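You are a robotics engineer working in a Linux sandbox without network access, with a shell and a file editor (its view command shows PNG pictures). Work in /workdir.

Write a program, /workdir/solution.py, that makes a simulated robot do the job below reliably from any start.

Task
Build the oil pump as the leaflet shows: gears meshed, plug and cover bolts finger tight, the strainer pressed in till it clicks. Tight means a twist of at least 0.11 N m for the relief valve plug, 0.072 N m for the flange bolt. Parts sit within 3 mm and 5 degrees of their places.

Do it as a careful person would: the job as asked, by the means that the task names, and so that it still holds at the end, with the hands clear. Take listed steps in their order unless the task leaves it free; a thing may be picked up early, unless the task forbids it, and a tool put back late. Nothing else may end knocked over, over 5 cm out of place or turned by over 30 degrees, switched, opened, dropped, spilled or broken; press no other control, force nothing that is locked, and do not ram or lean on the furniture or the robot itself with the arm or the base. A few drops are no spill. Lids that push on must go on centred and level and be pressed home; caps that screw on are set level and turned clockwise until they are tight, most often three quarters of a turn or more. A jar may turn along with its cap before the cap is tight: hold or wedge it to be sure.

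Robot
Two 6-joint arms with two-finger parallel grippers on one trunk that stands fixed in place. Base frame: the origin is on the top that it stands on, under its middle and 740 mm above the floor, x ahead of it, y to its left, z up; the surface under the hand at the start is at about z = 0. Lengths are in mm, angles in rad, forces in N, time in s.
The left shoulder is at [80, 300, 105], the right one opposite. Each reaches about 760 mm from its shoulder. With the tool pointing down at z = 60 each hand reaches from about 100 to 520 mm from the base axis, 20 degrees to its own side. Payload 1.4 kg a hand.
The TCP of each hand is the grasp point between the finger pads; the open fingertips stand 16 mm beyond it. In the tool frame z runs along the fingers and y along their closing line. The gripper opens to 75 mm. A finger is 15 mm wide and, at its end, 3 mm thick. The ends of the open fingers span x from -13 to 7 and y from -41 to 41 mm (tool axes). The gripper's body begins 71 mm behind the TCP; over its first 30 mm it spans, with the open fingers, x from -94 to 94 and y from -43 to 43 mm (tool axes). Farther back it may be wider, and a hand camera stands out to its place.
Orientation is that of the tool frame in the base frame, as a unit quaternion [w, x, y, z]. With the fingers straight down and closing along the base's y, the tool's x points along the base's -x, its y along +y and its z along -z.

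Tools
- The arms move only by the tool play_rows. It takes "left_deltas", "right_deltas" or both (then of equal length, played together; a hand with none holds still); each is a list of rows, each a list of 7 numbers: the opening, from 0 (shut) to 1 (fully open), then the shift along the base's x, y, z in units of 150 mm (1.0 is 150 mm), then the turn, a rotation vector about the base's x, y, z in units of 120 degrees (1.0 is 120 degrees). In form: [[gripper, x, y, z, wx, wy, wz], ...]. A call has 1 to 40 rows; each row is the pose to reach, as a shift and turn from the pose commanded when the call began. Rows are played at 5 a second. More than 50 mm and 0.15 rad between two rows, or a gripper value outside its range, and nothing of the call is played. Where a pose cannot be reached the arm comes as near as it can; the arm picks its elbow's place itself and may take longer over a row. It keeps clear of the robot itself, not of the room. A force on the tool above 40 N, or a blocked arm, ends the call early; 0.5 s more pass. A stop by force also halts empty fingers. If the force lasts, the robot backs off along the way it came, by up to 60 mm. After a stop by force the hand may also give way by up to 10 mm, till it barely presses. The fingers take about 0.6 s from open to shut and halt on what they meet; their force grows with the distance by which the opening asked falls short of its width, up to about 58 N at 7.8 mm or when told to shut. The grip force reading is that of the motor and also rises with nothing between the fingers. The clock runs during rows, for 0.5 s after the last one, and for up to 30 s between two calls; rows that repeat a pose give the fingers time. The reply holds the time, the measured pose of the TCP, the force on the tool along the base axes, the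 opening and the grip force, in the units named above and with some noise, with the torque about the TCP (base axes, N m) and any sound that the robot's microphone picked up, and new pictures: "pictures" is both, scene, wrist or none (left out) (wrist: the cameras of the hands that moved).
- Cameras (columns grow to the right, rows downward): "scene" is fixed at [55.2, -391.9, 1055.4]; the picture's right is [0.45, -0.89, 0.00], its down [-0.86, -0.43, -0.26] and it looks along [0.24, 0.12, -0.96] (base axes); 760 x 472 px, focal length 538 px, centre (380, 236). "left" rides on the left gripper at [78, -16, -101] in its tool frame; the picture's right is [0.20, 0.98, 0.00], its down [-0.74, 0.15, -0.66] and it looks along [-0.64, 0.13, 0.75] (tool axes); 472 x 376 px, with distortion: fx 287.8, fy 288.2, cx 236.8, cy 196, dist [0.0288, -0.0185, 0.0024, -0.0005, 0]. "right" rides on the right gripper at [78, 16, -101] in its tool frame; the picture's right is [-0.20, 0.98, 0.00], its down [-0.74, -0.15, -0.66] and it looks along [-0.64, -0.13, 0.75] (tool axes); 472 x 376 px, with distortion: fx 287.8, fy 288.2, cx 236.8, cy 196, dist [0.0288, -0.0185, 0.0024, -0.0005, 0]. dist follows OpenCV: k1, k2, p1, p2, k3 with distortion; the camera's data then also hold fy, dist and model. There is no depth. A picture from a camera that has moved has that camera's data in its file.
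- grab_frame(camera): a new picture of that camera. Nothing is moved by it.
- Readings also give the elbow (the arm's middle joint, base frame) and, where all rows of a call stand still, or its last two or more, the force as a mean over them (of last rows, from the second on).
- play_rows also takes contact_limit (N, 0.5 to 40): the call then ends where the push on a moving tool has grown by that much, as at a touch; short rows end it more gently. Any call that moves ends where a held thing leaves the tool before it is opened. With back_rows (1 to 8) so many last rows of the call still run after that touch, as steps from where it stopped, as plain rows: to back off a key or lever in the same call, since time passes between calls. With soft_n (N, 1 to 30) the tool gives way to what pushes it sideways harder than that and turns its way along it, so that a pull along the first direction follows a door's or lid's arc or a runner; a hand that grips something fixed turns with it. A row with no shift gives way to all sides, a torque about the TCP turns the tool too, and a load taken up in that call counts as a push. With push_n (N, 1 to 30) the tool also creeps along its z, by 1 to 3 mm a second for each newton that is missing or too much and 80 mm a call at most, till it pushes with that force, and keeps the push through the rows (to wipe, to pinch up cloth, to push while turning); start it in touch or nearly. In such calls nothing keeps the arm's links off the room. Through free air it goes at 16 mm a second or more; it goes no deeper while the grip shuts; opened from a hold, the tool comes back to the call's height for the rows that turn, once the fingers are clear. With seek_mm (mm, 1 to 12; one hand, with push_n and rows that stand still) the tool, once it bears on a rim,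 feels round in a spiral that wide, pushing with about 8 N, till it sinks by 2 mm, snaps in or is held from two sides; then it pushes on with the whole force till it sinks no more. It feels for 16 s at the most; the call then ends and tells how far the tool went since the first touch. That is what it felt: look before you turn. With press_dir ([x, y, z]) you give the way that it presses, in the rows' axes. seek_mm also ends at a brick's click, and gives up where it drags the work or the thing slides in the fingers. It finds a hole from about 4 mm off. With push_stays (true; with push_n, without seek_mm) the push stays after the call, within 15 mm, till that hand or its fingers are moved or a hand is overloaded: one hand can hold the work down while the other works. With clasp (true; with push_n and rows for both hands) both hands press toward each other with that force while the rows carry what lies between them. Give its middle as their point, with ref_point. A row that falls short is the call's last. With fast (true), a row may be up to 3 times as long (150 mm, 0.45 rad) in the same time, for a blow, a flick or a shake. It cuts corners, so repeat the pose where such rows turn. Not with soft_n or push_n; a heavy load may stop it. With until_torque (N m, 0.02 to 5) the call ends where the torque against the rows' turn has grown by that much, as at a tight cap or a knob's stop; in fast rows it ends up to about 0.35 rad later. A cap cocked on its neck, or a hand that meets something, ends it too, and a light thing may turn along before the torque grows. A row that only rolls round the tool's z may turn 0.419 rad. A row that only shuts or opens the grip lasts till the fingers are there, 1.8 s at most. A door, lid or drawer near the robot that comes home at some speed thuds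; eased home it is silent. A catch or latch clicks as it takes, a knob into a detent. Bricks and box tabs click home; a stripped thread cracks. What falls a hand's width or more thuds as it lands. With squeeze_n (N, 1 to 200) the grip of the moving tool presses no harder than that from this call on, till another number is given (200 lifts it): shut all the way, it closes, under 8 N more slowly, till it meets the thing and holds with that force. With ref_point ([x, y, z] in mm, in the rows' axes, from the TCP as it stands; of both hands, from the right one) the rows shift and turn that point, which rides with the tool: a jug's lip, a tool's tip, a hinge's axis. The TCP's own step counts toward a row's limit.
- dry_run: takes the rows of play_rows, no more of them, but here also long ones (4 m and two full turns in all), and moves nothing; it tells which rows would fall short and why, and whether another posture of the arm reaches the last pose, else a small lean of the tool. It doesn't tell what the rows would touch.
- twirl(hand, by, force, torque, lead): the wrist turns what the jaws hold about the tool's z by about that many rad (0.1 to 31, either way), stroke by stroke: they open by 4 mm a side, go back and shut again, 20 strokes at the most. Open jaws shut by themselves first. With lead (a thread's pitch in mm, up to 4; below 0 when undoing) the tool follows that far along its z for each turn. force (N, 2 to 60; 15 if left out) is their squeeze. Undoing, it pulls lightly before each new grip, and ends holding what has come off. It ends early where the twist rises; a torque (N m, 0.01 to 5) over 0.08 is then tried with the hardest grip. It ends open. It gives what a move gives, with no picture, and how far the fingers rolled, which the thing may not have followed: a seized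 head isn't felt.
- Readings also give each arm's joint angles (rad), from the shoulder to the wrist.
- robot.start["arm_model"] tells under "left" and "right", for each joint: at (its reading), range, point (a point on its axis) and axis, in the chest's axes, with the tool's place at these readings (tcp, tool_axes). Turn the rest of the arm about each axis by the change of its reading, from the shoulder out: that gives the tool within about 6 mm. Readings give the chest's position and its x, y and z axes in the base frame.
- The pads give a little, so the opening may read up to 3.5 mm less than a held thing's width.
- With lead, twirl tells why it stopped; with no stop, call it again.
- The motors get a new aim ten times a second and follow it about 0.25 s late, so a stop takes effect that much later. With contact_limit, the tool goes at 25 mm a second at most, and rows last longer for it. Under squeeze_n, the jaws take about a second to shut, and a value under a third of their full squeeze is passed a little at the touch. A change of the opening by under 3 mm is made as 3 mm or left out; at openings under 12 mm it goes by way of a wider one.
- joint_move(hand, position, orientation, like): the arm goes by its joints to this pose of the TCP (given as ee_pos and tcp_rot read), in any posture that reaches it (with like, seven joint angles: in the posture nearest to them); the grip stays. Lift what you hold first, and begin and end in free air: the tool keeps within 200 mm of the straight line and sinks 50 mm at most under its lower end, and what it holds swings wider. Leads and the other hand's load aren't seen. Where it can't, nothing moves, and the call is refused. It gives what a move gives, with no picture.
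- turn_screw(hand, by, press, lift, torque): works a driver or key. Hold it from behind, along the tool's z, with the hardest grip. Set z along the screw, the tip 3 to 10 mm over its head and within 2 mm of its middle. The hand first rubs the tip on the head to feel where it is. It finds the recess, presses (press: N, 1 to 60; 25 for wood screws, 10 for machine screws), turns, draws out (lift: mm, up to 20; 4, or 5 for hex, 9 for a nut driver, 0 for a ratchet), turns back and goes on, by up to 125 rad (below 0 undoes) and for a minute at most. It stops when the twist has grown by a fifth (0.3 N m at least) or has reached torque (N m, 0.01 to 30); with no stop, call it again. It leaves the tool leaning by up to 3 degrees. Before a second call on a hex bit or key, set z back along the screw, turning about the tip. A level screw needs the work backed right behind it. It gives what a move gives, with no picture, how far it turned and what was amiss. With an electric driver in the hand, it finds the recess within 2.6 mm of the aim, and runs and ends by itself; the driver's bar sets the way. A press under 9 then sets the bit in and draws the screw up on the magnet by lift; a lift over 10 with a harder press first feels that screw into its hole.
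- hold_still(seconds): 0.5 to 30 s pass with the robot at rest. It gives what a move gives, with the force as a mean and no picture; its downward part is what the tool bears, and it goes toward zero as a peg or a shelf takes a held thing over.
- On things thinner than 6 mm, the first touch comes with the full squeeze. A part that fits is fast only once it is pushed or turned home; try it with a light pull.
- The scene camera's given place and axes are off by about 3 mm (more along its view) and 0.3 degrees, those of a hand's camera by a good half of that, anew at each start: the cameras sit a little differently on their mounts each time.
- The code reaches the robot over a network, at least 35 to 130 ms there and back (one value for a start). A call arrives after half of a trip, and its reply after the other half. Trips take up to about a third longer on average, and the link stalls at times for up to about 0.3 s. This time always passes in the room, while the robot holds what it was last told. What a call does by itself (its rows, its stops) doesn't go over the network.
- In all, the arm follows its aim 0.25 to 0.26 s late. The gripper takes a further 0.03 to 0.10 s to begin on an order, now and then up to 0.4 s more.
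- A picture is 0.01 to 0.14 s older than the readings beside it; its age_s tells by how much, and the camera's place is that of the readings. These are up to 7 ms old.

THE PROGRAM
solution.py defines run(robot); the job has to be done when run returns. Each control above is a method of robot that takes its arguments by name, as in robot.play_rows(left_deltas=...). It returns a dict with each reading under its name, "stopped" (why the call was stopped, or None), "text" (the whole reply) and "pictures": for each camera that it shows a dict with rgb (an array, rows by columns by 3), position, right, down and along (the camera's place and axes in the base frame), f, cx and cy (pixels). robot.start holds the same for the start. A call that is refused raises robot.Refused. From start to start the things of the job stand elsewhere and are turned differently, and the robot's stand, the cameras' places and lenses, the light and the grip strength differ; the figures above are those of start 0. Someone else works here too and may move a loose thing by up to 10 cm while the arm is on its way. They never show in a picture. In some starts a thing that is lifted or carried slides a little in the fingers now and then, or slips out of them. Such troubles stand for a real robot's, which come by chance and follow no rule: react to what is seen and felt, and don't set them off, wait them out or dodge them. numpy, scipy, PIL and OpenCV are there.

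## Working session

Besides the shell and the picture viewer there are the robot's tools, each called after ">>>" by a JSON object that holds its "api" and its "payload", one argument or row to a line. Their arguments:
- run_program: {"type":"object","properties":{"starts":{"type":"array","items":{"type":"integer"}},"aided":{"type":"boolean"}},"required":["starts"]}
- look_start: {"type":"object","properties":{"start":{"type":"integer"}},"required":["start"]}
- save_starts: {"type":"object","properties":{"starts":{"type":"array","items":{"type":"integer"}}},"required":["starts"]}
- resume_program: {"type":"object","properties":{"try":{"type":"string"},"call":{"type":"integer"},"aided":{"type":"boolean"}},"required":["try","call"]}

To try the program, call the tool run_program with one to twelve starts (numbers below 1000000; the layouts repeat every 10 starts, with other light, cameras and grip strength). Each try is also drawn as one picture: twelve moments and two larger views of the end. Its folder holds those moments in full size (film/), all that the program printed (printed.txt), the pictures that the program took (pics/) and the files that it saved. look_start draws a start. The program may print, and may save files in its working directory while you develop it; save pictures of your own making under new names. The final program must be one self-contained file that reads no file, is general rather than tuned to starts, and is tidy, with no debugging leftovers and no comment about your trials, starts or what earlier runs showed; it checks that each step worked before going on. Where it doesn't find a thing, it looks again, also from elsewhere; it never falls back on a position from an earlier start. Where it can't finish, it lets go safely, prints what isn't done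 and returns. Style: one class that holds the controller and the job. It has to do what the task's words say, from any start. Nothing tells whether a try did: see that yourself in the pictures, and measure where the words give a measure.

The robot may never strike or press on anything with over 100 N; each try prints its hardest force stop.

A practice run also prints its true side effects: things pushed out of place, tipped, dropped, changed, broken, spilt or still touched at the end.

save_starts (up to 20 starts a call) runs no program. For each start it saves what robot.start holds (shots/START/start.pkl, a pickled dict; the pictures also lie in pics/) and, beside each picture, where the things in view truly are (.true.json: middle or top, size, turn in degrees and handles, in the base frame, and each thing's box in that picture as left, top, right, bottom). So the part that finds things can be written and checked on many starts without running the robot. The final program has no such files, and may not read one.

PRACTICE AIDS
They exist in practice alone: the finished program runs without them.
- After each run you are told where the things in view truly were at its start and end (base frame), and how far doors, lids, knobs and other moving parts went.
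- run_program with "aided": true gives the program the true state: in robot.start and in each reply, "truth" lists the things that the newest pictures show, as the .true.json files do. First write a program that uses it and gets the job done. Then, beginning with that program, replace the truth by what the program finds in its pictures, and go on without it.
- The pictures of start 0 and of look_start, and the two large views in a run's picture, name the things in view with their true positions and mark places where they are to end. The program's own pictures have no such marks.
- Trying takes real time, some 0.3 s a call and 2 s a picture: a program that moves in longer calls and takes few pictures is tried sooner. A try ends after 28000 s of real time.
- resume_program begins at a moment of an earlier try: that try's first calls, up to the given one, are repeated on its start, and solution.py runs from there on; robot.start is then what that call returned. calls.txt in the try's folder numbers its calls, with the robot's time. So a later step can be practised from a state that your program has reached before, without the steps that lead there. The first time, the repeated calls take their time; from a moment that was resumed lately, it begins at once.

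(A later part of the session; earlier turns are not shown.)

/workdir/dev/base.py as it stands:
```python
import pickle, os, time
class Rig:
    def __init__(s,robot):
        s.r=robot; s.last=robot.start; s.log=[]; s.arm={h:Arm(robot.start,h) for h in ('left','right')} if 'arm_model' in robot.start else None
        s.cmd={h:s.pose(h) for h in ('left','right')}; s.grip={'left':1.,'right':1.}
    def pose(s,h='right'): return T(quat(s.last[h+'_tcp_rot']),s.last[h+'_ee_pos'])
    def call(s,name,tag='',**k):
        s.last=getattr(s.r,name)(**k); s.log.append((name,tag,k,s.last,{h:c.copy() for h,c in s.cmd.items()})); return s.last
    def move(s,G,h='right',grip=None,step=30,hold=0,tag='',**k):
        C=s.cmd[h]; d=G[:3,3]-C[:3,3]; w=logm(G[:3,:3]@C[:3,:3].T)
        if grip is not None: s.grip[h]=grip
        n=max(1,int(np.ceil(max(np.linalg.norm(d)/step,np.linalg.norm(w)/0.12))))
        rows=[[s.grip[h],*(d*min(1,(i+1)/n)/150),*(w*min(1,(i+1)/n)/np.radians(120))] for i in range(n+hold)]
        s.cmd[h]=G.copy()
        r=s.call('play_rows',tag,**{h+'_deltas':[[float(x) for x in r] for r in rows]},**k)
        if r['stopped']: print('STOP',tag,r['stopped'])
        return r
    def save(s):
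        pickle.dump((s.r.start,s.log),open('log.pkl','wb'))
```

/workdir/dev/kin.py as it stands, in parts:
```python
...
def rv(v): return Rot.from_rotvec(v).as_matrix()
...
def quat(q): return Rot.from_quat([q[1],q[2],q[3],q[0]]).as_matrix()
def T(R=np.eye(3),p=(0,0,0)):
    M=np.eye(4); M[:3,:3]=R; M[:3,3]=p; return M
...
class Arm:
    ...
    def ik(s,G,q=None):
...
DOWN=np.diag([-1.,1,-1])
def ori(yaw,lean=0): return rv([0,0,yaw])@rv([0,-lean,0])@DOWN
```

View /workdir/v/a.png

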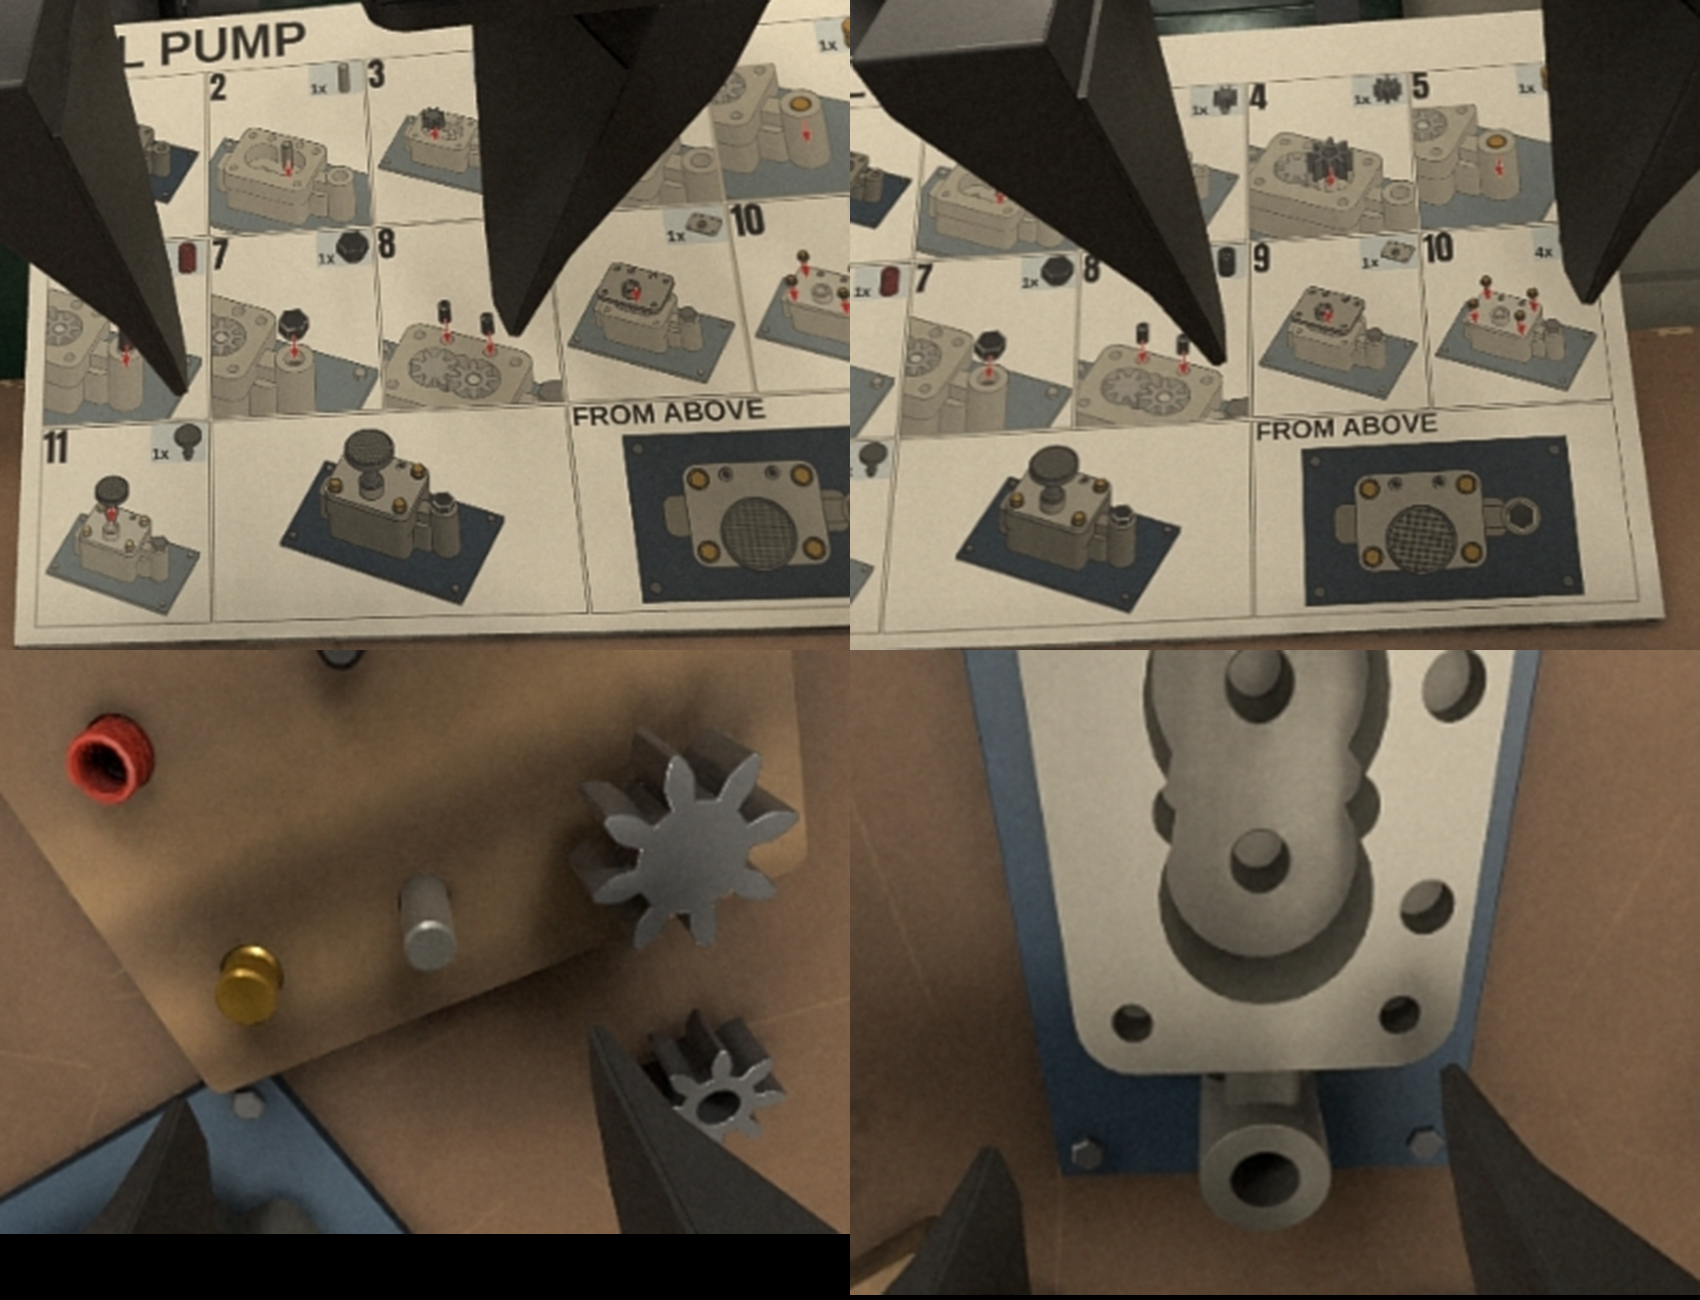

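```bash
cd /workdir; cat > dev/tools.py <<'EOF'
import pickle,cv2,numpy as np
from kin import *
K=np.array([[287.8,0,236.8],[0,288.2,196.],[0,0,1]]); D=np.array([0.0288,-0.0185,0.0024,-0.0005,0])
def campose(p):
    U,_,V=np.linalg.svd(np.array([p['right'],p['down'],p['along']]).T); return T(U@V,p['position'])
def proj(Xc):
    x=Xc[:,0]/Xc[:,2]; y=Xc[:,1]/Xc[:,2]; r=x*x+y*y; k=1+D[0]*r+D[1]*r*r
    return np.c_[K[0,0]*(x*k+2*D[2]*x*y+D[3]*(r+2*x*x))+K[0,2],K[1,1]*(y*k+D[2]*(r+2*y*y)+2*D[3]*x*y)+K[1,2]]
def tf(M,X): return np.asarray(X)@M[:3,:3].T+M[:3,3]
inv=np.linalg.inv
def dT(v): return T(rv(v[3:6]),v[:3])
def load(run):
    st,log=pickle.load(open(f'/workdir/runs/{run}/log.pkl','rb')); return st,log
EOF
cat > dev/ba0.py <<'EOF'
from tools import *
from scipy.optimize import least_squares
st,log=load('003_start0')
L={l[1]:l[3] for l in log}
obs={'p1':((566,0),dict(pm=(839,144),mm=(976,58),mp=(1009,147),pp=(887,210),dm=(974,169),dp=(920,197),i=(894,137),d=(940,111),t=(810,209),Ppm=(735,131),Pmp=(1049,102))),
'p2':((1132,0),dict(pm=(1397,121),mm=(1560,12),mp=(1596,124),pp=(1453,200),dm=(1553,151),dp=(1491,185),i=(1461,119),d=(1515,87),t=(1365,197),Ppm=(1282,111),Pmp=(1636,80))),
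'p3':((0,451),dict(pm=(247,603),pp=(356,600),dp=(367,555),dm=(378,465),i=(299,537),d=(298,465),t=(301,667),Ppm=(229,657),Ppp=(367,652))),
'p4':((566,451),dict(pm=(805,575),pp=(901,485),i=(816,476),t=(905,599),Ppm=(862,639),Ppp=(997,538))),
'p5':((1132,451),dict(pm=(1405,540),mm=(1548,612),pp=(1359,639),mp=(1485,687),dp=(1395,657),dm=(1451,678),t=(1291,555),Ppp=(1242,572),Pmm=(1599,556))),
'p7':((0,902),dict(pm=(260,1036),mm=(376,968),mp=(403,1040),pp=(301,1089),dm=(374,1058),dp=(328,1079),t=(233,1088),Ppm=(163,1011),Pmp=(447,992))),
'up':((0,0),dict(pm=(441,90),pp=(496,147),dp=(534,122),t=(411,172),Ppm=(306,123)))}
names='bx by H dpx dmx dy ix dx fz tx tz Px1 Px2 Py Pz'.split()
x0=np.array([42,30,60,20,-20,30,16,-16,35,80,55,110,-80,50,6.])
def pts(x):
    g=dict(zip(names,x)); H=g['H']
    return dict(pm=(g['bx'],-g['by'],H),mm=(-g['bx'],-g['by'],H),mp=(-g['bx'],g['by'],H),pp=(g['bx'],g['by'],H),dp=(g['dpx'],g['dy'],H),dm=(g['dmx'],g['dy'],H),i=(g['ix'],0,g['fz']),d=(g['dx'],0,g['fz']),t=(g['tx'],0,g['tz']),Ppm=(g['Px1'],-g['Py'],g['Pz']),Ppp=(g['Px1'],g['Py'],g['Pz']),Pmp=(g['Px2'],g['Py'],g['Pz']),Pmm=(g['Px2'],-g['Py'],g['Pz']))
n=len(x0)
def res(x):
    P=pts(x[:n]); W=T(rv([0,0,x[n+2]]),[x[n],x[n+1],0]); r=[]
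    for j,(k,(o,ob)) in enumerate(obs.items()):
        v=x[n+3+6*j:n+9+6*j]; C=campose(L[k]['pictures']['right'])@dT(v)
        uv=proj(tf(inv(C)@W,np.array([P[a] for a in ob],float)))
        r+=list((uv-((np.array(list(ob.values()))-o+.5)/1.2-.5)).ravel())+list(v[:3]/6)+list(v[3:]/0.06)
    r.append(x[n-1]-9)
    return np.array(r)
s=least_squares(res,np.r_[x0,370,-180,-0.7,np.zeros(6*len(obs))])
print(dict(zip(names,np.round(s.x[:n],1)))); print(s.x[n:n+3]); print(np.sqrt(np.mean(s.fun**2)))
V=s.x[n+3:].reshape(-1,6); print(np.round(np.c_[V[:,:3],np.degrees(V[:,3:])],1))
W=T(rv([0,0,s.x[n+2]]),[s.x[n],s.x[n+1],0])
pickle.dump({k:inv(campose(L[k]['pictures']['right'])@dT(V[j]))@W for j,k in enumerate(obs)},open('/workdir/dev/ba0.pkl','wb'))
EOF
cd dev; python3 ba0.py | sed 's/np.float64//g'
```

```text
{'bx': (39.7), 'by': (27.7), 'H': (70.3), 'dpx': (17.7), 'dmx': (-17.7), 'dy': (30.5), 'ix': (16.0), 'dx': (-15.7), 'fz': (43.4), 'tx': (81.3), 'tz': (68.8), 'Px1': (113.0), 'Px2': (-83.1), 'Py': (53.4), 'Pz': (9.0)}
[ 369.75576757 -150.78791289   -0.86183485]
0.34343541496474306
[[ 0.9 -1.7  0.6 -0.3  0.8  1. ]
 [-1.8  0.8  0.6  0.2  0.5  1.1]
 [-0.1  0.3 -1.4  1.3  0.6  0.6]
 [-3.2  0.3 -3.8  1.7  0.2 -0. ]
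 [-6.4 -3.3  2.4 -1.   0.5  1.2]
 [ 2.7  1.   1.7  0.6  0.7  0.1]
 [-2.4 -2.5 -2.1  0.9  1.4  1. ]]
```

```bash
cd /workdir; cat >> dev/tools.py <<'EOF'
from scipy.ndimage import map_coordinates
def circle(c,r,step=2.0,a0=0,a1=2*np.pi,n=None):
    n=n or max(12,int(abs(a1-a0)*r/step)); a=a0+(a1-a0)*(np.arange(n)+.5)/n
    return np.c_[c[0]+r*np.cos(a),c[1]+r*np.sin(a),np.full(n,c[2],float)],np.c_[-np.sin(a),np.cos(a),0*a]
def line(a,b,n):
    a,b=np.array(a,float),np.array(b,float); t=(np.arange(n)+.5)/n
    return a+np.outer(t,b-a),np.tile((b-a)/np.linalg.norm(b-a),(n,1))
def rrect(x0,x1,y0,y1,z,r,n=16):
    o=[line((x0+r,y0,z),(x1-r,y0,z),n),line((x1,y0+r,z),(x1,y1-r,z),n),line((x1-r,y1,z),(x0+r,y1,z),n),line((x0,y1-r,z),(x0,y0+r,z),n)]
    if r>0: o+=[circle((x,y,z),r,a0=a*np.pi/2,a1=(a+1)*np.pi/2,n=5) for x,y,a in((x1-r,y1-r,0),(x0+r,y1-r,1),(x0+r,y0+r,2),(x1-r,y0+r,3))]
    return cat(o)
def cat(o): return np.concatenate([a for a,b in o]),np.concatenate([b for a,b in o])
def projn(M,X,Tg):
    uv=proj(tf(M,X)); t=proj(tf(M,X+0.1*Tg))-uv; t/=np.linalg.norm(t,axis=1)[:,None]+1e-12
    return uv,np.c_[-t[:,1],t[:,0]]
def search(img,uv,n,R):
    s=np.arange(-R-1,R+1.01,0.25); t=np.c_[n[:,1],-n[:,0]]; prof=0
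    for o in(-.7,0,.7):
        P=uv[:,None]+s[None,:,None]*n[:,None]+o*t[:,None]
        prof=prof+np.stack([map_coordinates(img[...,c],[P[...,1],P[...,0]],order=3,mode='nearest',prefilter=False) for c in range(3)],-1)/3
    g=np.linalg.norm(prof[:,4:]-prof[:,:-4],axis=2); s=s[2:-2]
    k=np.clip((g*np.exp(-(s/R)**2/2)).argmax(1),1,len(s)-2); i=np.arange(len(k))
    for _ in range(4):
        k=np.clip(k+np.argmax(np.c_[g[i,k-1],g[i,k],g[i,k+1]],1)-1,1,len(s)-2)
    a,b,c=g[i,k-1],g[i,k],g[i,k+1]
    off=s[k]+0.25*np.clip(0.5*(a-c)/(a-2*b+c-1e-9),-1,1)
    ok=(uv[:,0]>3)&(uv[:,0]<468)&(uv[:,1]>3)&(uv[:,1]<372)&(abs(off)<R)
    return off,b*ok
OPENMASK=np.zeros((376,472),np.uint8)
cv2.fillPoly(OPENMASK,[np.array([(156,165),(172,180),(182,312),(230,312),(240,338),(345,335),(308,140),(320,138),(345,178),(472,275),(472,376),(20,376),(24,345),(50,295),(140,195)])],1)
def free(uv,mask=OPENMASK):
    u=np.clip(uv.round().astype(int),0,[471,375]); return mask[u[:,1],u[:,0]]==0
def draw(rgb,uv,col=(255,0,0),sc=3,im=None):
    if im is None: im=cv2.resize(rgb,None,fx=sc,fy=sc,interpolation=cv2.INTER_CUBIC)
    for p in uv:
        if np.all(np.abs(p)<2000): cv2.circle(im,tuple(int(x) for x in((p+.5)*sc-.5)*16),16,col,-1,cv2.LINE_AA,4)
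    return im
def save(path,im): cv2.imwrite(path,np.ascontiguousarray(im[...,::-1]))
def bundle(model,g,fixed,views,iters=(4,2.5,1.5,1.5),thr=5):
    """views: list of [rgb, M(cam<-obj)]; model(g,cam_in_obj)->X,Tg,vis"""
    from scipy.optimize import least_squares
    names=[k for k in g if k not in fixed]; n=len(names)
    for R in iters:
        data=[]
        for v in views:
            X,Tg,vis=model(g,inv(v[1])[:3,3]); uv,nn=projn(v[1],X,Tg)
            off,st=search(v[0].astype(np.float32),uv,nn,R); ok=vis&(st>thr)&free(uv,v[2] if len(v)>2 else OPENMASK)
            data.append((ok,(uv+off[:,None]*nn)[ok],nn[ok],np.minimum(st[ok]/25,1)**.5))
        def res(x):
            gg=dict(g,**dict(zip(names,x[:n]))); r=[]
            X=model(gg,None)[0]
            for j,(v,(ok,p,nn,w)) in enumerate(zip(views,data)):
                r.append(w*((proj(tf(v[1]@dT(x[n+6*j:n+6*j+6]),X[ok]))-p)*nn).sum(1))
            r.append(0.02*(x[:n]-[g[k] for k in names]))
            return np.concatenate(r)
        s=least_squares(res,np.r_[[g[k] for k in names],np.zeros(6*len(views))],loss='cauchy',f_scale=R/5,x_scale='jac',max_nfev=15)
        g.update(zip(names,s.x[:n]))
        for j,v in enumerate(views): v[1]=v[1]@dT(s.x[n+6*j:n+6*j+6])
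        print(R,len(s.fun),np.median(abs(s.fun)).round(3))
    print({k:round(float(v),2) for k,v in g.items()})
    return data
EOF
cat > dev/ba1.py <<'EOF'
from tools import *
st,log=load('003_start0'); L={l[1]:l[3] for l in log}
M0=pickle.load(open('ba0.pkl','rb'))
g=dict(H=70.,a=52.,b=40.,rc=10.,bx=40.,by=28.,rb=4.5,dpx=18.,dmx=-18.,dy=30.5,rd=5.3,ix=16.,dx=-16.,rp=20.7,fz=43.5,ri=6.3,rdr=6.3,tx=81.5,tz=69.,rt=15.,rti=8.3,px0=-92.,px1=122.,py=62.,pz=6.,ny=14.,nr=7.)
def model(g,cam):
    H=g['H']; o=[rrect(-g['a'],g['a'],-g['b'],g['b'],H,g['rc'])]
    o+=[circle((sx*g['bx'],sy*g['by'],H),g['rb'],n=16) for sx in(1,-1) for sy in(1,-1)]
    o+=[circle((g[k],g['dy'],H),g['rd'],n=16) for k in('dpx','dmx')]
    o+=[circle((g['ix'],0,H),g['rp'],a0=-1.9,a1=1.9,n=30),circle((g['dx'],0,H),g['rp'],a0=np.pi-1.9,a1=np.pi+1.9,n=30)]
    o+=[circle((0,g['ny'],H),g['nr'],a0=.9,a1=np.pi-.9,n=6),circle((0,-g['ny'],H),g['nr'],a0=-.9,a1=-np.pi+.9,n=6)]
    o+=[circle((g['ix'],0,g['fz']),g['ri'],n=20),circle((g['dx'],0,g['fz']),g['rdr'],n=20)]
    o+=[circle((g['tx'],0,g['tz']),g['rt'],n=30),circle((g['tx'],0,g['tz']),g['rti'],n=24)]
    o+=[rrect(g['px0'],g['px1'],-g['py'],g['py'],g['pz'],0,24)]
    X,Tg=cat(o); vis=np.ones(len(X),bool)
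    if cam is not None:
        for z in np.arange(10,H+1,5):
            P=X+(cam-X)*((z-X[:,2])/(cam[2]-X[:,2]))[:,None]; low=X[:,2]<10
            vis&=~(low&(((abs(P[:,0])<55)&(abs(P[:,1])<43))|((P[:,0]>-72)&(P[:,0]<99)&(abs(P[:,1])<18))))
        P=X+(cam-X)*((H-X[:,2])/(cam[2]-X[:,2]))[:,None]; fl=abs(X[:,2]-g['fz'])<.1
        vis&=~(fl&(np.hypot(abs(P[:,0])-16,P[:,1])>20))
    return X,Tg,vis
views=[[L[k]['pictures']['right']['rgb'],M] for k,M in M0.items()]
data=bundle(model,g,['H','bx'],views)
ims=[]
for v,d in list(zip(views,data))[1:5]:
    X,Tg,vis=model(g,inv(v[1])[:3,3]); uv=proj(tf(v[1],X)); ims.append(draw(v[0],uv[d[0]],sc=2)[:500,:])
save('../v/a.png',np.vstack([np.hstack(ims[:2]),np.hstack(ims[2:])]))
EOF
cd dev; time python3 ba1.py; python3 -c "
from tools import *
st,log=load('003_start0'); a=Arm(st,'right'); q0=None
for n,tag,k,r,c in log:
    q=np.array(r['right_joint angles'])[J]; qm,_=a.ik(T(quat(r['right_tcp_rot']),r['right_ee_pos']),q); qc,_=a.ik(c['right'],q)
    print(tag,np.round((qc-qm)*1000,1),np.round((qm-q)*1000,1),None if q0 is None else np.sign(q-q0)); q0=q
"
```

```text
4 2200 0.097
2.5 2217 0.092
1.5 2219 0.088
1.5 2217 0.088
{'H': 70.0, 'a': 52.04, 'b': 40.07, 'rc': 12.43, 'bx': 40.0, 'by': 28.01, 'rb': 4.21, 'dpx': 18.0, 'dmx': -17.98, 'dy': 31.02, 'rd': 5.09, 'ix': 16.16, 'dx': -16.18, 'rp': 20.43, 'fz': 43.56, 'ri': 6.47, 'rdr': 6.42, 'tx': 81.97, 'tz': 69.57, 'rt': 15.82, 'rti': 8.3, 'px0': -94.12, 'px1': 124.46, 'py': 64.5, 'pz': 5.93, 'ny': 14.44, 'nr': 5.92}
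up [ 2.4 -2.4 -4.7  3.3  8.1  4.4] [ 1.7  0.7 -0.9  0.5 -1.3  0.7] None
p1 [ -1.5   7.8 -13.8   1.    6.8 -11.1] [ 0.5  0.3  0.1 -0.9  0.  -0. ] [ 1.  1.  1. -1.  0. -1.]
p2 [ -1.2   9.3 -12.3  -2.    6.8  -4.5] [ 0.5  0.   1.  -1.5 -0.  -0.2] [ 1.  1. -1. -1.  0.  1.]
p3 [ -1.2 -10.5  10.7 -12.1   7.5   7.3] [ 0.6  2.1 -0.   1.3 -0.7 -0.8] [-1. -1.  1. -1.  0.  1.]
p4 [-2.5 -8.5  7.  -8.4  4.4  7.1] [ 2.  -0.7  0.8 -0.7  0.4  0.6] [-1. -1.  1. -1.  1.  1.]
p5 [ 2.2 -0.9 -2.7 -4.   6.6 -7.4] [-0.1 -1.   2.  -2.9 -1.7  0.2] [ 1.  1. -1.  1.  0. -1.]
p7 [-2.6 -0.5 -4.8  0.7  7.   7.1] [ 0.6  0.   3.7 -4.2  0.9 -0.1] [-1. -1.  1. -1. -1.  1.]
l1 [  2.2  -2.7   4.6 -15.   -7.4  -4.2] [ 0.1  0.3  0.7  0.5 -1.4  0. ] [ 1.  1. -1. -1. -1. -1.]
l2 [ 5.1 -4.7  6.7  4.6 -7.8 -1.2] [ 0.8 -1.3  2.8 -1.7 -0.1  0.9] [-1.  1. -1.  1. -1. -1.]
l3 [ -2.3   0.2   9.7 -20.5   7.2  10. ] [ 0.6  1.9 -4.2  3.2 -0.5 -0.9] [ 1. -1.  1. -1.  1.  1.]
l4 [ -0.9  -6.9   6.1 -12.2 -11.8  -8.9] [ 0.3  1.   0.3 -0.3  0.   0.4] [-1. -1.  1. -1. -1. -1.]
g1 [-2.1  4.5 -3.3  7.1  6.9  5.1] [ 0.1  0.6  0.6 -0.9 -0.1  2.2] [ 1.  1. -1.  1.  1.  1.]
b1 [ 4.6 -9.6  6.8 -6.9  7.4 -9.8] [-0.9 -0.3  1.  -1.5 -2.6  1.2] [ 1. -1.  1. -1.  1. -1.]
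b2 [ 1.  -3.   3.3 -6.5  5.1 11.8] [ 0.6  2.7 -2.4  0.5 -0.3 -0.3] [-1. -1.  1. -1.  0.  1.]
m [-0.4  2.6 -0.   7.6 -0.2 -7.6] [ 0.2 -0.5 -0.2 -1.   0.   0.4] [-1.  1. -1.  1.  1. -1.]
c1 [  2.7   0.3   9.6 -18.1  11.3   8.3] [ 0.5 -0.3  1.3 -1.1  0.2  0.6] [-1.  1. -1. -1.  1.  1.]
c2 [  0.6   4.3  -2.1 -15.9   7.9   8.6] [ 0.3  0.3  1.9 -0.6 -0.6  0.7] [ 1.  1. -1. -1.  1.  1.]
bb1 [ -0.8 -10.2   1.5   6.5  -7.3  -7.1] [ 1.2  2.2 -3.6  1.3  0.2  0.2] [-1. -1.  1.  1. -1. -1.]
real	0m4.074s
user	0m6.304s
sys	0m0.190s
```

View /workdir/v/a.png

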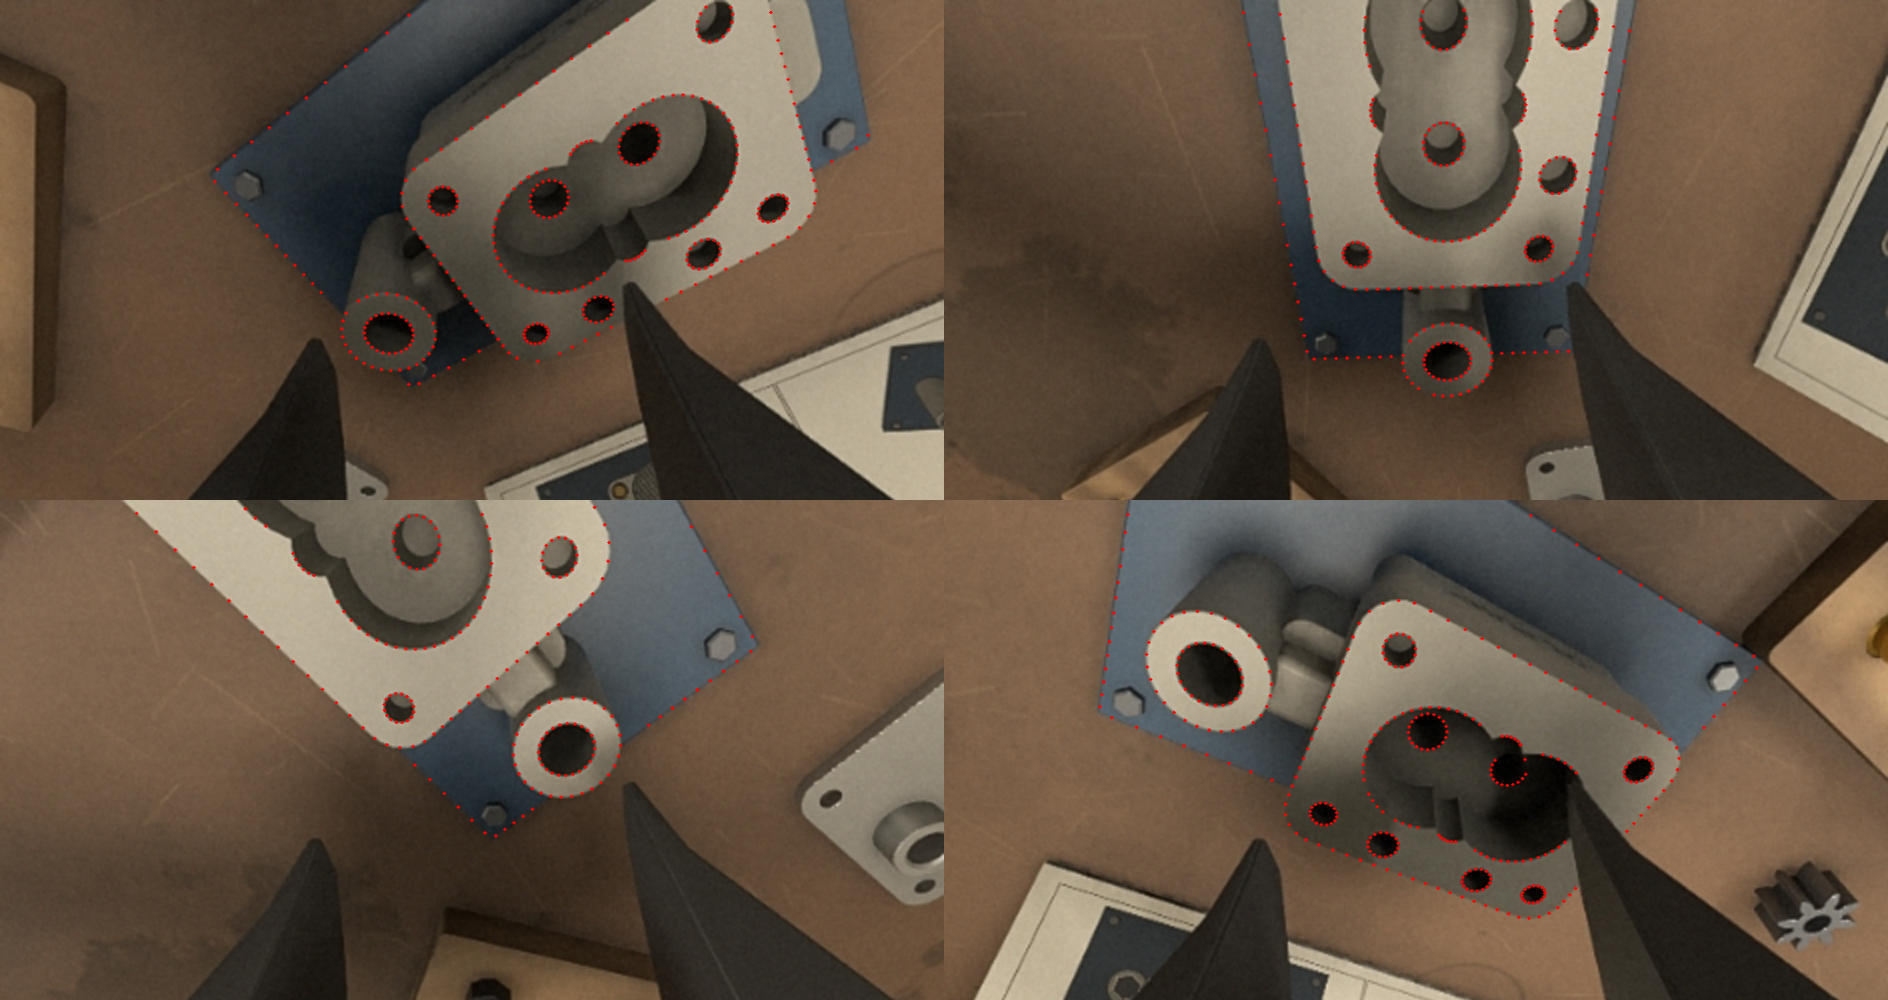

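```bash
cd /workdir; cat > dev/e2.py <<'EOF'
def run(robot):
    g=Rig(robot); rng=np.random.default_rng(0); A=g.arm['right']
    def view(p,yaw,lean,tag,pics='wrist',side=0,**k):
        G=T(ori(np.radians(yaw),np.radians(lean))@rv([np.radians(side),0,0]),p)
        q,e=A.ik(G)
        if e>1: print(tag,'unreachable',e); return
        return g.move(G,hold=1,pictures=pics,tag=tag,**k)
    try:
        view((380,-290,160),0,0,'up')
        n=0
        while n<36:
            yaw=rng.uniform(-70,110); lean=rng.uniform(-15,35); z=rng.uniform(115,200); side=rng.uniform(-15,15)
            R=ori(np.radians(yaw),np.radians(lean))@rv([np.radians(side),0,0])
            cam=R@[78,16,-101]; d=R@np.array([-0.64,-0.13,0.75])-0.3*(R@np.array([-0.74,-0.15,-0.66]))+rng.uniform(-.25,.25)*(R@np.array([-.2,.98,0]))
            c=np.array([378,-160,70])+d*((z+cam[2]-70)/d[2]); p=c-cam
            if A.ik(T(R,p))[1]>1 or (p-[429,15,0])@[.73,.68,0]>-40 or np.hypot(p[0]-60,p[1]+300)<150: continue
            view(p,yaw,lean,f'r{n}',side=side); n+=1
        view((385,-170,125),20,0,'s0')
        for ax in range(3):
            for d in [1,1,1,1,1,-1,-1,-1,-1,-1,-1,-1,-1,1,1,1]:
                G=g.cmd['right'].copy(); G[ax,3]+=d; g.move(G,tag=f'step{ax}')
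            g.call('grab_frame','after',camera='right')
        for o in (0.8,0.55,0.35,0.2,0.12,0.0,1.0): view((385,-170,125),20,0,f'f{o}',grip=o)
        view((250,-100,150),50,0,'mid',None)
        for j,(p,yaw,lean) in enumerate([((165,-85,120),60,0),((175,-90,100),30,0),((150,-80,100),100,0),((140,-110,90),60,0),((175,-130,85),0,0),((200,-130,80),60,0),((160,-70,100),60,20),((130,-130,100),60,30),((165,-100,130),-10,10),((230,10,70),60,0),((228,10,60),20,10)]): view(p,yaw,lean,f'b{j}')
        view((300,-230,170),20,0,'mid',None)
        view((500,-260,150),0,25,'mid',None)
        for j,(p,yaw,lean) in enumerate([((590,-254,80),0,35),((600,-240,80),-30,38),((590,-270,80),40,35),((560,-254,130),0,32)]):
            R=rv([0,0,.08])@rv([0,-np.radians(lean),0])@DOWN@rv([0,0,np.radians(-yaw)])
            if A.ik(T(R,p))[1]<1: g.move(T(R,p),hold=1,pictures='wrist',tag=f'c{j}')
            else: print('c',j,'unreach')
        view((500,-350,150),-10,25,'mid',None)
        for j,(p,yaw,lean) in enumerate([((500,-410,130),-15,18),((450,-410,125),-15,8),((420,-420,100),-15,0),((420,-400,110),-60,0),((420,-410,110),40,0),((470,-440,120),-15,30),((400,-420,125),-15,30)]): view(p,yaw,lean,f'k{j}')
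    finally: g.save()
EOF
cat dev/kin.py dev/base.py dev/e2.py > solution.py
```

```text
(no output)
```

>>> {"api": "run_program", "payload": {
  "starts": [0,20,30]
}}

```text
start 0: the program crashed; ended at 143 s after 97 calls; force stops 0; side effects: none; picture: runs/004_start0/film.png
truly, at the start (base frame, mm): idler spindle middle [186.0, -94.0, 30.0], turned -53.0 degrees; drive gear middle [153.0, -50.0, 33.0], turned -53.0 degrees; idler gear middle [225.0, 8.0, 13.0], turned -65.0 degrees; relief plunger middle [216.0, -134.0, 25.0], turned -53.0 degrees; relief spring middle [170.0, -169.0, 25.0], turned -53.0 degrees; pump cover middle [601.0, -254.0, 13.0], turned -34.0 degrees; dowel middle [107.0, -85.0, 24.0], turned -53.0 degrees; dowel middle [137.0, -125.0, 24.0], turned -53.0 degrees; relief valve plug middle [411.0, -375.0, 27.0], turned -14.0 degrees; oil strainer middle [493.0, -398.0, 44.0], turned -14.0 degrees; flange bolt middle [387.0, -428.0, 25.0], turned -14.0 degrees; flange bolt middle [426.0, -438.0, 25.0], turned 3.0 degrees; flange bolt middle [465.0, -448.0, 25.0], turned 20.0 degrees; flange bolt middle [504.0, -457.0, 25.0], turned 37.0 degrees; bolt block middle [453.0, -411.0, 11.0], turned -14.0 degrees; pump leaflet middle [499.0, 80.0, 133.0], turned -47.0 degrees
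truly, at the end (base frame, mm): idler spindle middle [186.0, -94.0, 30.0], turned -53.0 degrees; drive gear middle [153.0, -50.0, 33.0], turned -53.0 degrees; idler gear middle [225.0, 8.0, 13.0], turned -65.0 degrees; relief plunger middle [216.0, -134.0, 25.0], turned -53.0 degrees; pump cover middle [601.0, -254.0, 13.0], turned -34.0 degrees; dowel middle [107.0, -85.0, 24.0], turned -53.0 degrees; dowel middle [137.0, -125.0, 24.0], turned -53.0 degrees; relief valve plug middle [411.0, -375.0, 27.0], turned -14.0 degrees; oil strainer middle [493.0, -398.0, 44.0], turned -14.0 degrees; flange bolt middle [387.0, -428.0, 25.0], turned -14.0 degrees; flange bolt middle [426.0, -438.0, 25.0], turned 3.0 degrees; flange bolt middle [465.0, -448.0, 25.0], turned 20.0 degrees; flange bolt middle [504.0, -457.0, 25.0], turned 37.0 degrees; pump leaflet middle [499.0, 80.0, 133.0], turned -47.0 degrees; wide parts block middle [161.0, -107.0, 11.0], turned -53.0 degrees; bolt block middle [453.0, -411.0, 11.0], turned -14.0 degrees
Traceback (most recent call last):
  File "solution.py", line 77, in run
    view((250,-100,150),50,0,'mid',None)
    ~~~~^^^^^^^^^^^^^^^^^^^^^^^^^^^^^^^^
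  File "solution.py", line 60, in view
    return g.move(G,hold=1,pictures=pics,tag=tag,**k)
           ~~~~~~^^^^^^^^^^^^^^^^^^^^^^^^^^^^^^^^^^^^
  File "solution.py", line 49, in move
    r=s.call('play_rows',tag,**{h+'_deltas':[[float(x) for x in r] for r in rows]},**k)
  File "solution.py", line 42, in call
    s.last=getattr(s.r,name)(**k); s.log.append((name,tag,k,s.last,{h:c.copy() for h,c in s.cmd.items()})); return s.last
           ~~~~~~~~~~~~~~~~~^^^^^
Refused: pictures must be both, scene, wrist or none

start 20: the program crashed; ended at 144 s after 97 calls; force stops 0; side effects: none; picture: runs/004_start20/film.png
truly, at the start (base frame, mm): idler spindle middle [186.0, -94.0, 30.0], turned -53.0 degrees; drive gear middle [153.0, -50.0, 33.0], turned -53.0 degrees; idler gear middle [225.0, 8.0, 13.0], turned -65.0 degrees; relief plunger middle [216.0, -134.0, 25.0], turned -53.0 degrees; relief spring middle [170.0, -169.0, 25.0], turned -53.0 degrees; pump cover middle [601.0, -254.0, 13.0], turned -34.0 degrees; dowel middle [107.0, -85.0, 24.0], turned -53.0 degrees; dowel middle [137.0, -125.0, 24.0], turned -53.0 degrees; relief valve plug middle [411.0, -375.0, 27.0], turned -14.0 degrees; oil strainer middle [493.0, -398.0, 44.0], turned -14.0 degrees; flange bolt middle [387.0, -428.0, 25.0], turned -14.0 degrees; flange bolt middle [426.0, -438.0, 25.0], turned 3.0 degrees; flange bolt middle [465.0, -448.0, 25.0], turned 20.0 degrees; flange bolt middle [504.0, -457.0, 25.0], turned 37.0 degrees; bolt block middle [453.0, -411.0, 11.0], turned -14.0 degrees; pump leaflet middle [492.0, 84.0, 133.0], turned -46.0 degrees
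truly, at the end (base frame, mm): idler spindle middle [186.0, -94.0, 30.0], turned -53.0 degrees; drive gear middle [153.0, -50.0, 33.0], turned -53.0 degrees; idler gear middle [225.0, 8.0, 13.0], turned -65.0 degrees; relief plunger middle [216.0, -134.0, 25.0], turned -53.0 degrees; relief spring middle [170.0, -169.0, 25.0], turned -53.0 degrees; pump cover middle [601.0, -254.0, 13.0], turned -34.0 degrees; dowel middle [107.0, -85.0, 24.0], turned -53.0 degrees; dowel middle [137.0, -125.0, 24.0], turned -53.0 degrees; relief valve plug middle [411.0, -375.0, 27.0], turned -14.0 degrees; oil strainer middle [493.0, -398.0, 44.0], turned -14.0 degrees; flange bolt middle [387.0, -428.0, 25.0], turned -14.0 degrees; flange bolt middle [426.0, -438.0, 25.0], turned 3.0 degrees; flange bolt middle [465.0, -448.0, 25.0], turned 20.0 degrees; flange bolt middle [504.0, -457.0, 25.0], turned 37.0 degrees; pump leaflet middle [492.0, 84.0, 133.0], turned -46.0 degrees; wide parts block middle [161.0, -107.0, 11.0], turned -53.0 degrees
Traceback (most recent call last):
  File "solution.py", line 77, in run
    view((250,-100,150),50,0,'mid',None)
    ~~~~^^^^^^^^^^^^^^^^^^^^^^^^^^^^^^^^
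  File "solution.py", line 60, in view
    return g.move(G,hold=1,pictures=pics,tag=tag,**k)
           ~~~~~~^^^^^^^^^^^^^^^^^^^^^^^^^^^^^^^^^^^^
  File "solution.py", line 49, in move
    r=s.call('play_rows',tag,**{h+'_deltas':[[float(x) for x in r] for r in rows]},**k)
  File "solution.py", line 42, in call
    s.last=getattr(s.r,name)(**k); s.log.append((name,tag,k,s.last,{h:c.copy() for h,c in s.cmd.items()})); return s.last
           ~~~~~~~~~~~~~~~~~^^^^^
Refused: pictures must be both, scene, wrist or none

start 30: the simulator could not run this start; take another
```

```bash
cd /workdir; python3 - <<'EOF'
s=open('dev/e2.py').read()
a=s.index("        n=0\n"); b=s.index("        view((250,-100,150)")
s=s[:a]+"        view((380,-190,140),20,0,'r0')\n"+s[b:]
s=s.replace(",None)",",'none')")
open('dev/e3.py','w').write(s)
EOF
cat dev/kin.py dev/base.py dev/e3.py > solution.py; cd dev; python3 -c "
from tools import *
np.set_printoptions(suppress=True,linewidth=200)
st,log=load('004_start0'); a=Arm(st,'right')
for n,tag,k,r,c in log:
    if tag[0]=='s' or tag[0]=='f':
        M=T(quat(r['right_tcp_rot']),r['right_ee_pos'])
        if tag=='s0': M0=M;c0=c['right']
        print(tag,np.round(c['right'][:3,3]-c0[:3,3],1),np.round(M[:3,3]-c0[:3,3],1),np.array(r['right_joint angles'])[J],r['right_force'],r['right_gripper_width'],r['time_s'])
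"
```

```text
s0 [0. 0. 0.] [  0.6 -11.7  -3.4] [0.178 0.272 1.546 1.26  1.461 1.185] [-6.8, -0.2, -2.7] 75.0 97.1
step0 [1. 0. 0.] [  1.1 -12.   -3.3] [0.176 0.279 1.539 1.265 1.461 1.178] [-6.2, -0.2, -3.1] 75.0 97.9
step0 [2. 0. 0.] [  2.3 -12.1  -3.8] [0.176 0.284 1.534 1.265 1.461 1.178] [-6.5, -0.9, -2.3] 75.0 98.6
step0 [3. 0. 0.] [  2.4 -12.1  -3.8] [0.176 0.284 1.534 1.267 1.461 1.178] [-5.7, -1.2, -3.0] 75.0 99.4
step0 [4. 0. 0.] [  3.  -12.1  -4. ] [0.176 0.288 1.529 1.267 1.461 1.176] [-6.7, 0.4, -2.1] 75.0 100.2
step0 [5. 0. 0.] [  4.2 -12.1  -3.4] [0.175 0.291 1.522 1.271 1.461 1.176] [-6.5, -0.7, -2.6] 75.0 100.9
step0 [4. 0. 0.] [  4.1 -12.1  -3.4] [0.175 0.291 1.522 1.271 1.461 1.176] [-6.6, -0.1, -2.1] 75.0 101.7
step0 [3. 0. 0.] [  3.6 -12.1  -3.4] [0.176 0.291 1.524 1.271 1.461 1.176] [2.6, 0.2, 1.3] 75.0 102.5
step0 [2. 0. 0.] [  3.4 -12.1  -3.3] [0.176 0.29  1.525 1.271 1.461 1.176] [4.2, 0.7, 1.0] 75.0 103.2
step0 [1. 0. 0.] [  1.4 -11.9  -4.1] [0.176 0.286 1.531 1.271 1.461 1.176] [6.7, 1.6, 1.6] 75.0 104.1
step0 [0. 0. 0.] [  0.2 -12.2  -4.4] [0.176 0.284 1.536 1.271 1.461 1.176] [6.3, 0.9, 1.8] 75.0 104.8
step0 [-1.  0.  0.] [ -2.1 -11.8  -5. ] [0.18  0.279 1.546 1.271 1.459 1.176] [6.9, 0.9, 1.5] 75.0 105.6
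step0 [-2.  0.  0.] [ -3.3 -12.   -4.7] [0.18  0.274 1.552 1.271 1.459 1.176] [6.1, 1.4, 2.2] 75.0 106.4
step0 [-3.  0.  0.] [ -4.7 -12.2  -4.2] [0.18  0.269 1.557 1.271 1.459 1.176] [6.2, 0.2, 1.7] 75.0 107.1
step0 [-2.  0.  0.] [ -4.5 -12.4  -4.3] [0.178 0.269 1.555 1.271 1.459 1.176] [1.6, -0.1, 0.3] 75.0 107.9
step0 [-1.  0.  0.] [ -3.6 -12.7  -4.1] [0.176 0.271 1.553 1.271 1.459 1.176] [-5.5, -1.0, -3.0] 75.0 108.7
step0 [0. 0. 0.] [ -3.4 -12.3  -4.1] [0.178 0.272 1.552 1.271 1.459 1.176] [-6.2, -1.4, -2.6] 75.0 109.4
step1 [0. 1. 0.] [ -3.5 -11.7  -4.2] [0.18  0.272 1.552 1.271 1.459 1.176] [-5.1, -1.0, -1.9] 75.0 110.3
step1 [0. 2. 0.] [ -2.2 -11.2  -4.2] [0.18  0.276 1.546 1.271 1.459 1.176] [-5.8, -1.2, -2.2] 75.0 111.0
step1 [0. 3. 0.] [-1.7 -9.7 -3.4] [0.185 0.278 1.541 1.271 1.459 1.176] [-5.1, -0.6, -2.4] 75.0 111.8
step1 [0. 4. 0.] [-1.9 -9.2 -3.4] [0.187 0.278 1.541 1.271 1.459 1.176] [-3.4, -2.1, -2.1] 75.0 112.5
step1 [0. 5. 0.] [-2.2 -7.3 -3.4] [0.192 0.278 1.541 1.271 1.459 1.178] [-6.6, -2.0, -2.4] 75.0 113.3
step1 [0. 4. 0.] [-2.  -7.6 -3.3] [0.19  0.278 1.541 1.271 1.459 1.178] [-3.8, -1.3, -1.1] 75.0 114.1
step1 [0. 3. 0.] [-2.  -8.4 -3.2] [0.188 0.278 1.541 1.271 1.459 1.178] [2.5, -0.5, 1.5] 75.0 114.8
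step1 [0. 2. 0.] [-1.8 -8.9 -3.2] [0.187 0.278 1.541 1.271 1.459 1.178] [1.7, 1.0, 2.3] 75.0 115.6
step1 [0. 1. 0.] [-1.6 -9.9 -3.5] [0.183 0.278 1.541 1.271 1.459 1.178] [0.0, -0.5, 0.8] 75.0 116.4
step1 [0. 0. 0.] [ -1.5 -11.2  -3.9] [0.18  0.278 1.543 1.271 1.459 1.178] [3.7, 1.2, 1.9] 75.0 117.1
step1 [ 0. -1.  0.] [ -1.1 -12.   -3.7] [0.178 0.278 1.543 1.271 1.459 1.178] [-3.0, 0.4, -2.4] 75.0 117.9
step1 [ 0. -2.  0.] [ -0.7 -13.4  -3.6] [0.175 0.278 1.543 1.271 1.459 1.175] [-0.4, 1.1, -0.1] 75.0 118.7
step1 [ 0. -3.  0.] [ -1.1 -13.8  -4.1] [0.173 0.278 1.545 1.271 1.459 1.173] [3.5, 2.3, 0.9] 75.0 119.4
step1 [ 0. -2.  0.] [ -1.  -13.8  -4.1] [0.173 0.278 1.545 1.271 1.459 1.173] [-0.9, 1.1, -1.4] 75.0 120.2
step1 [ 0. -1.  0.] [ -1.6 -12.4  -4. ] [0.176 0.278 1.545 1.271 1.459 1.173] [3.5, 0.4, 1.1] 75.0 121.0
step1 [0. 0. 0.] [ -1.6 -11.9  -4. ] [0.178 0.278 1.545 1.271 1.459 1.175] [-3.8, -1.5, -2.6] 75.0 121.7
step2 [0. 0. 1.] [ -1.7 -11.8  -3.7] [0.178 0.278 1.543 1.271 1.459 1.175] [-0.7, -0.7, -2.4] 75.0 122.6
step2 [0. 0. 2.] [ -1.1 -12.2  -3.4] [0.178 0.278 1.541 1.271 1.459 1.173] [-2.7, -0.7, -2.3] 75.0 123.4
step2 [0. 0. 3.] [ -0.4 -12.4  -1.8] [0.176 0.278 1.536 1.274 1.459 1.173] [-2.8, -0.4, -2.8] 75.0 124.1
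step2 [0. 0. 4.] [ -0.3 -11.9  -0.7] [0.178 0.278 1.531 1.278 1.459 1.173] [-4.7, -1.4, -2.3] 75.0 124.9
step2 [0. 0. 5.] [ -0.6 -11.8  -0.1] [0.178 0.278 1.529 1.281 1.459 1.173] [-3.1, -0.2, -2.6] 75.0 125.7
step2 [0. 0. 4.] [ -0.1 -12.1   0.3] [0.178 0.278 1.525 1.283 1.459 1.173] [-1.4, -0.7, -0.4] 75.0 126.6
step2 [0. 0. 3.] [ -1.5 -12.   -0.8] [0.178 0.278 1.532 1.283 1.459 1.173] [2.9, -0.4, 2.3] 75.0 127.4
step2 [0. 0. 2.] [ -2.2 -12.6  -1.8] [0.176 0.278 1.536 1.281 1.459 1.173] [2.6, -0.4, 2.2] 75.0 128.2
step2 [0. 0. 1.] [ -2.8 -12.8  -2.8] [0.176 0.278 1.539 1.281 1.459 1.173] [3.0, 0.4, 3.2] 75.0 128.9
step2 [0. 0. 0.] [ -2.4 -12.6  -3.3] [0.176 0.278 1.541 1.278 1.459 1.173] [1.2, 1.2, 2.2] 75.0 129.7
step2 [ 0.  0. -1.] [ -2.4 -12.5  -3.3] [0.176 0.278 1.541 1.278 1.459 1.173] [0.4, 1.1, 1.6] 75.0 130.5
step2 [ 0.  0. -2.] [ -3.3 -12.9  -5.3] [0.176 0.278 1.55  1.272 1.459 1.173] [3.7, 0.0, 1.5] 75.0 131.2
step2 [ 0.  0. -3.] [ -3.2 -12.6  -6.3] [0.178 0.278 1.553 1.267 1.459 1.173] [1.9, 0.1, 1.7] 75.0 132.0
step2 [ 0.  0. -2.] [ -3.1 -12.4  -6.2] [0.178 0.278 1.553 1.267 1.459 1.173] [-2.3, 0.3, -1.1] 75.0 132.8
step2 [ 0.  0. -1.] [ -2.2 -12.1  -5.1] [0.178 0.278 1.55  1.267 1.459 1.173] [-3.3, -1.6, -2.6] 75.0 133.6
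step2 [0. 0. 0.] [ -1.4 -12.2  -4.3] [0.178 0.278 1.546 1.269 1.459 1.173] [-4.1, -1.1, -3.3] 75.0 134.4
f0.8 [0. 0. 0.] [ -1.1 -12.2  -4.2] [0.178 0.278 1.545 1.269 1.459 1.175] [-4.0, -1.6, -1.5] 60.0 135.6
f0.55 [0. 0. 0.] [ -1.2 -12.   -4.1] [0.178 0.278 1.545 1.269 1.459 1.175] [-2.2, -0.4, -1.9] 41.0 136.8
f0.35 [0. 0. 0.] [ -0.8 -12.3  -3.8] [0.176 0.278 1.543 1.269 1.459 1.173] [-3.9, -0.1, -2.2] 26.0 138.0
f0.2 [0. 0. 0.] [ -0.8 -11.9  -3.9] [0.178 0.278 1.543 1.269 1.459 1.173] [-3.7, -0.5, -1.5] 15.0 139.1
f0.12 [0. 0. 0.] [ -0.9 -11.8  -3.9] [0.178 0.278 1.543 1.269 1.459 1.175] [-1.7, -0.4, -2.1] 10.0 140.1
f0.0 [0. 0. 0.] [ -0.7 -12.4  -3.8] [0.176 0.278 1.543 1.267 1.459 1.173] [-0.8, -0.5, 0.7] 0.0 141.3
f1.0 [0. 0. 0.] [ -1.4 -12.   -4.3] [0.178 0.278 1.546 1.267 1.459 1.173] [4.2, 0.6, 1.9] 75.0 142.6
```

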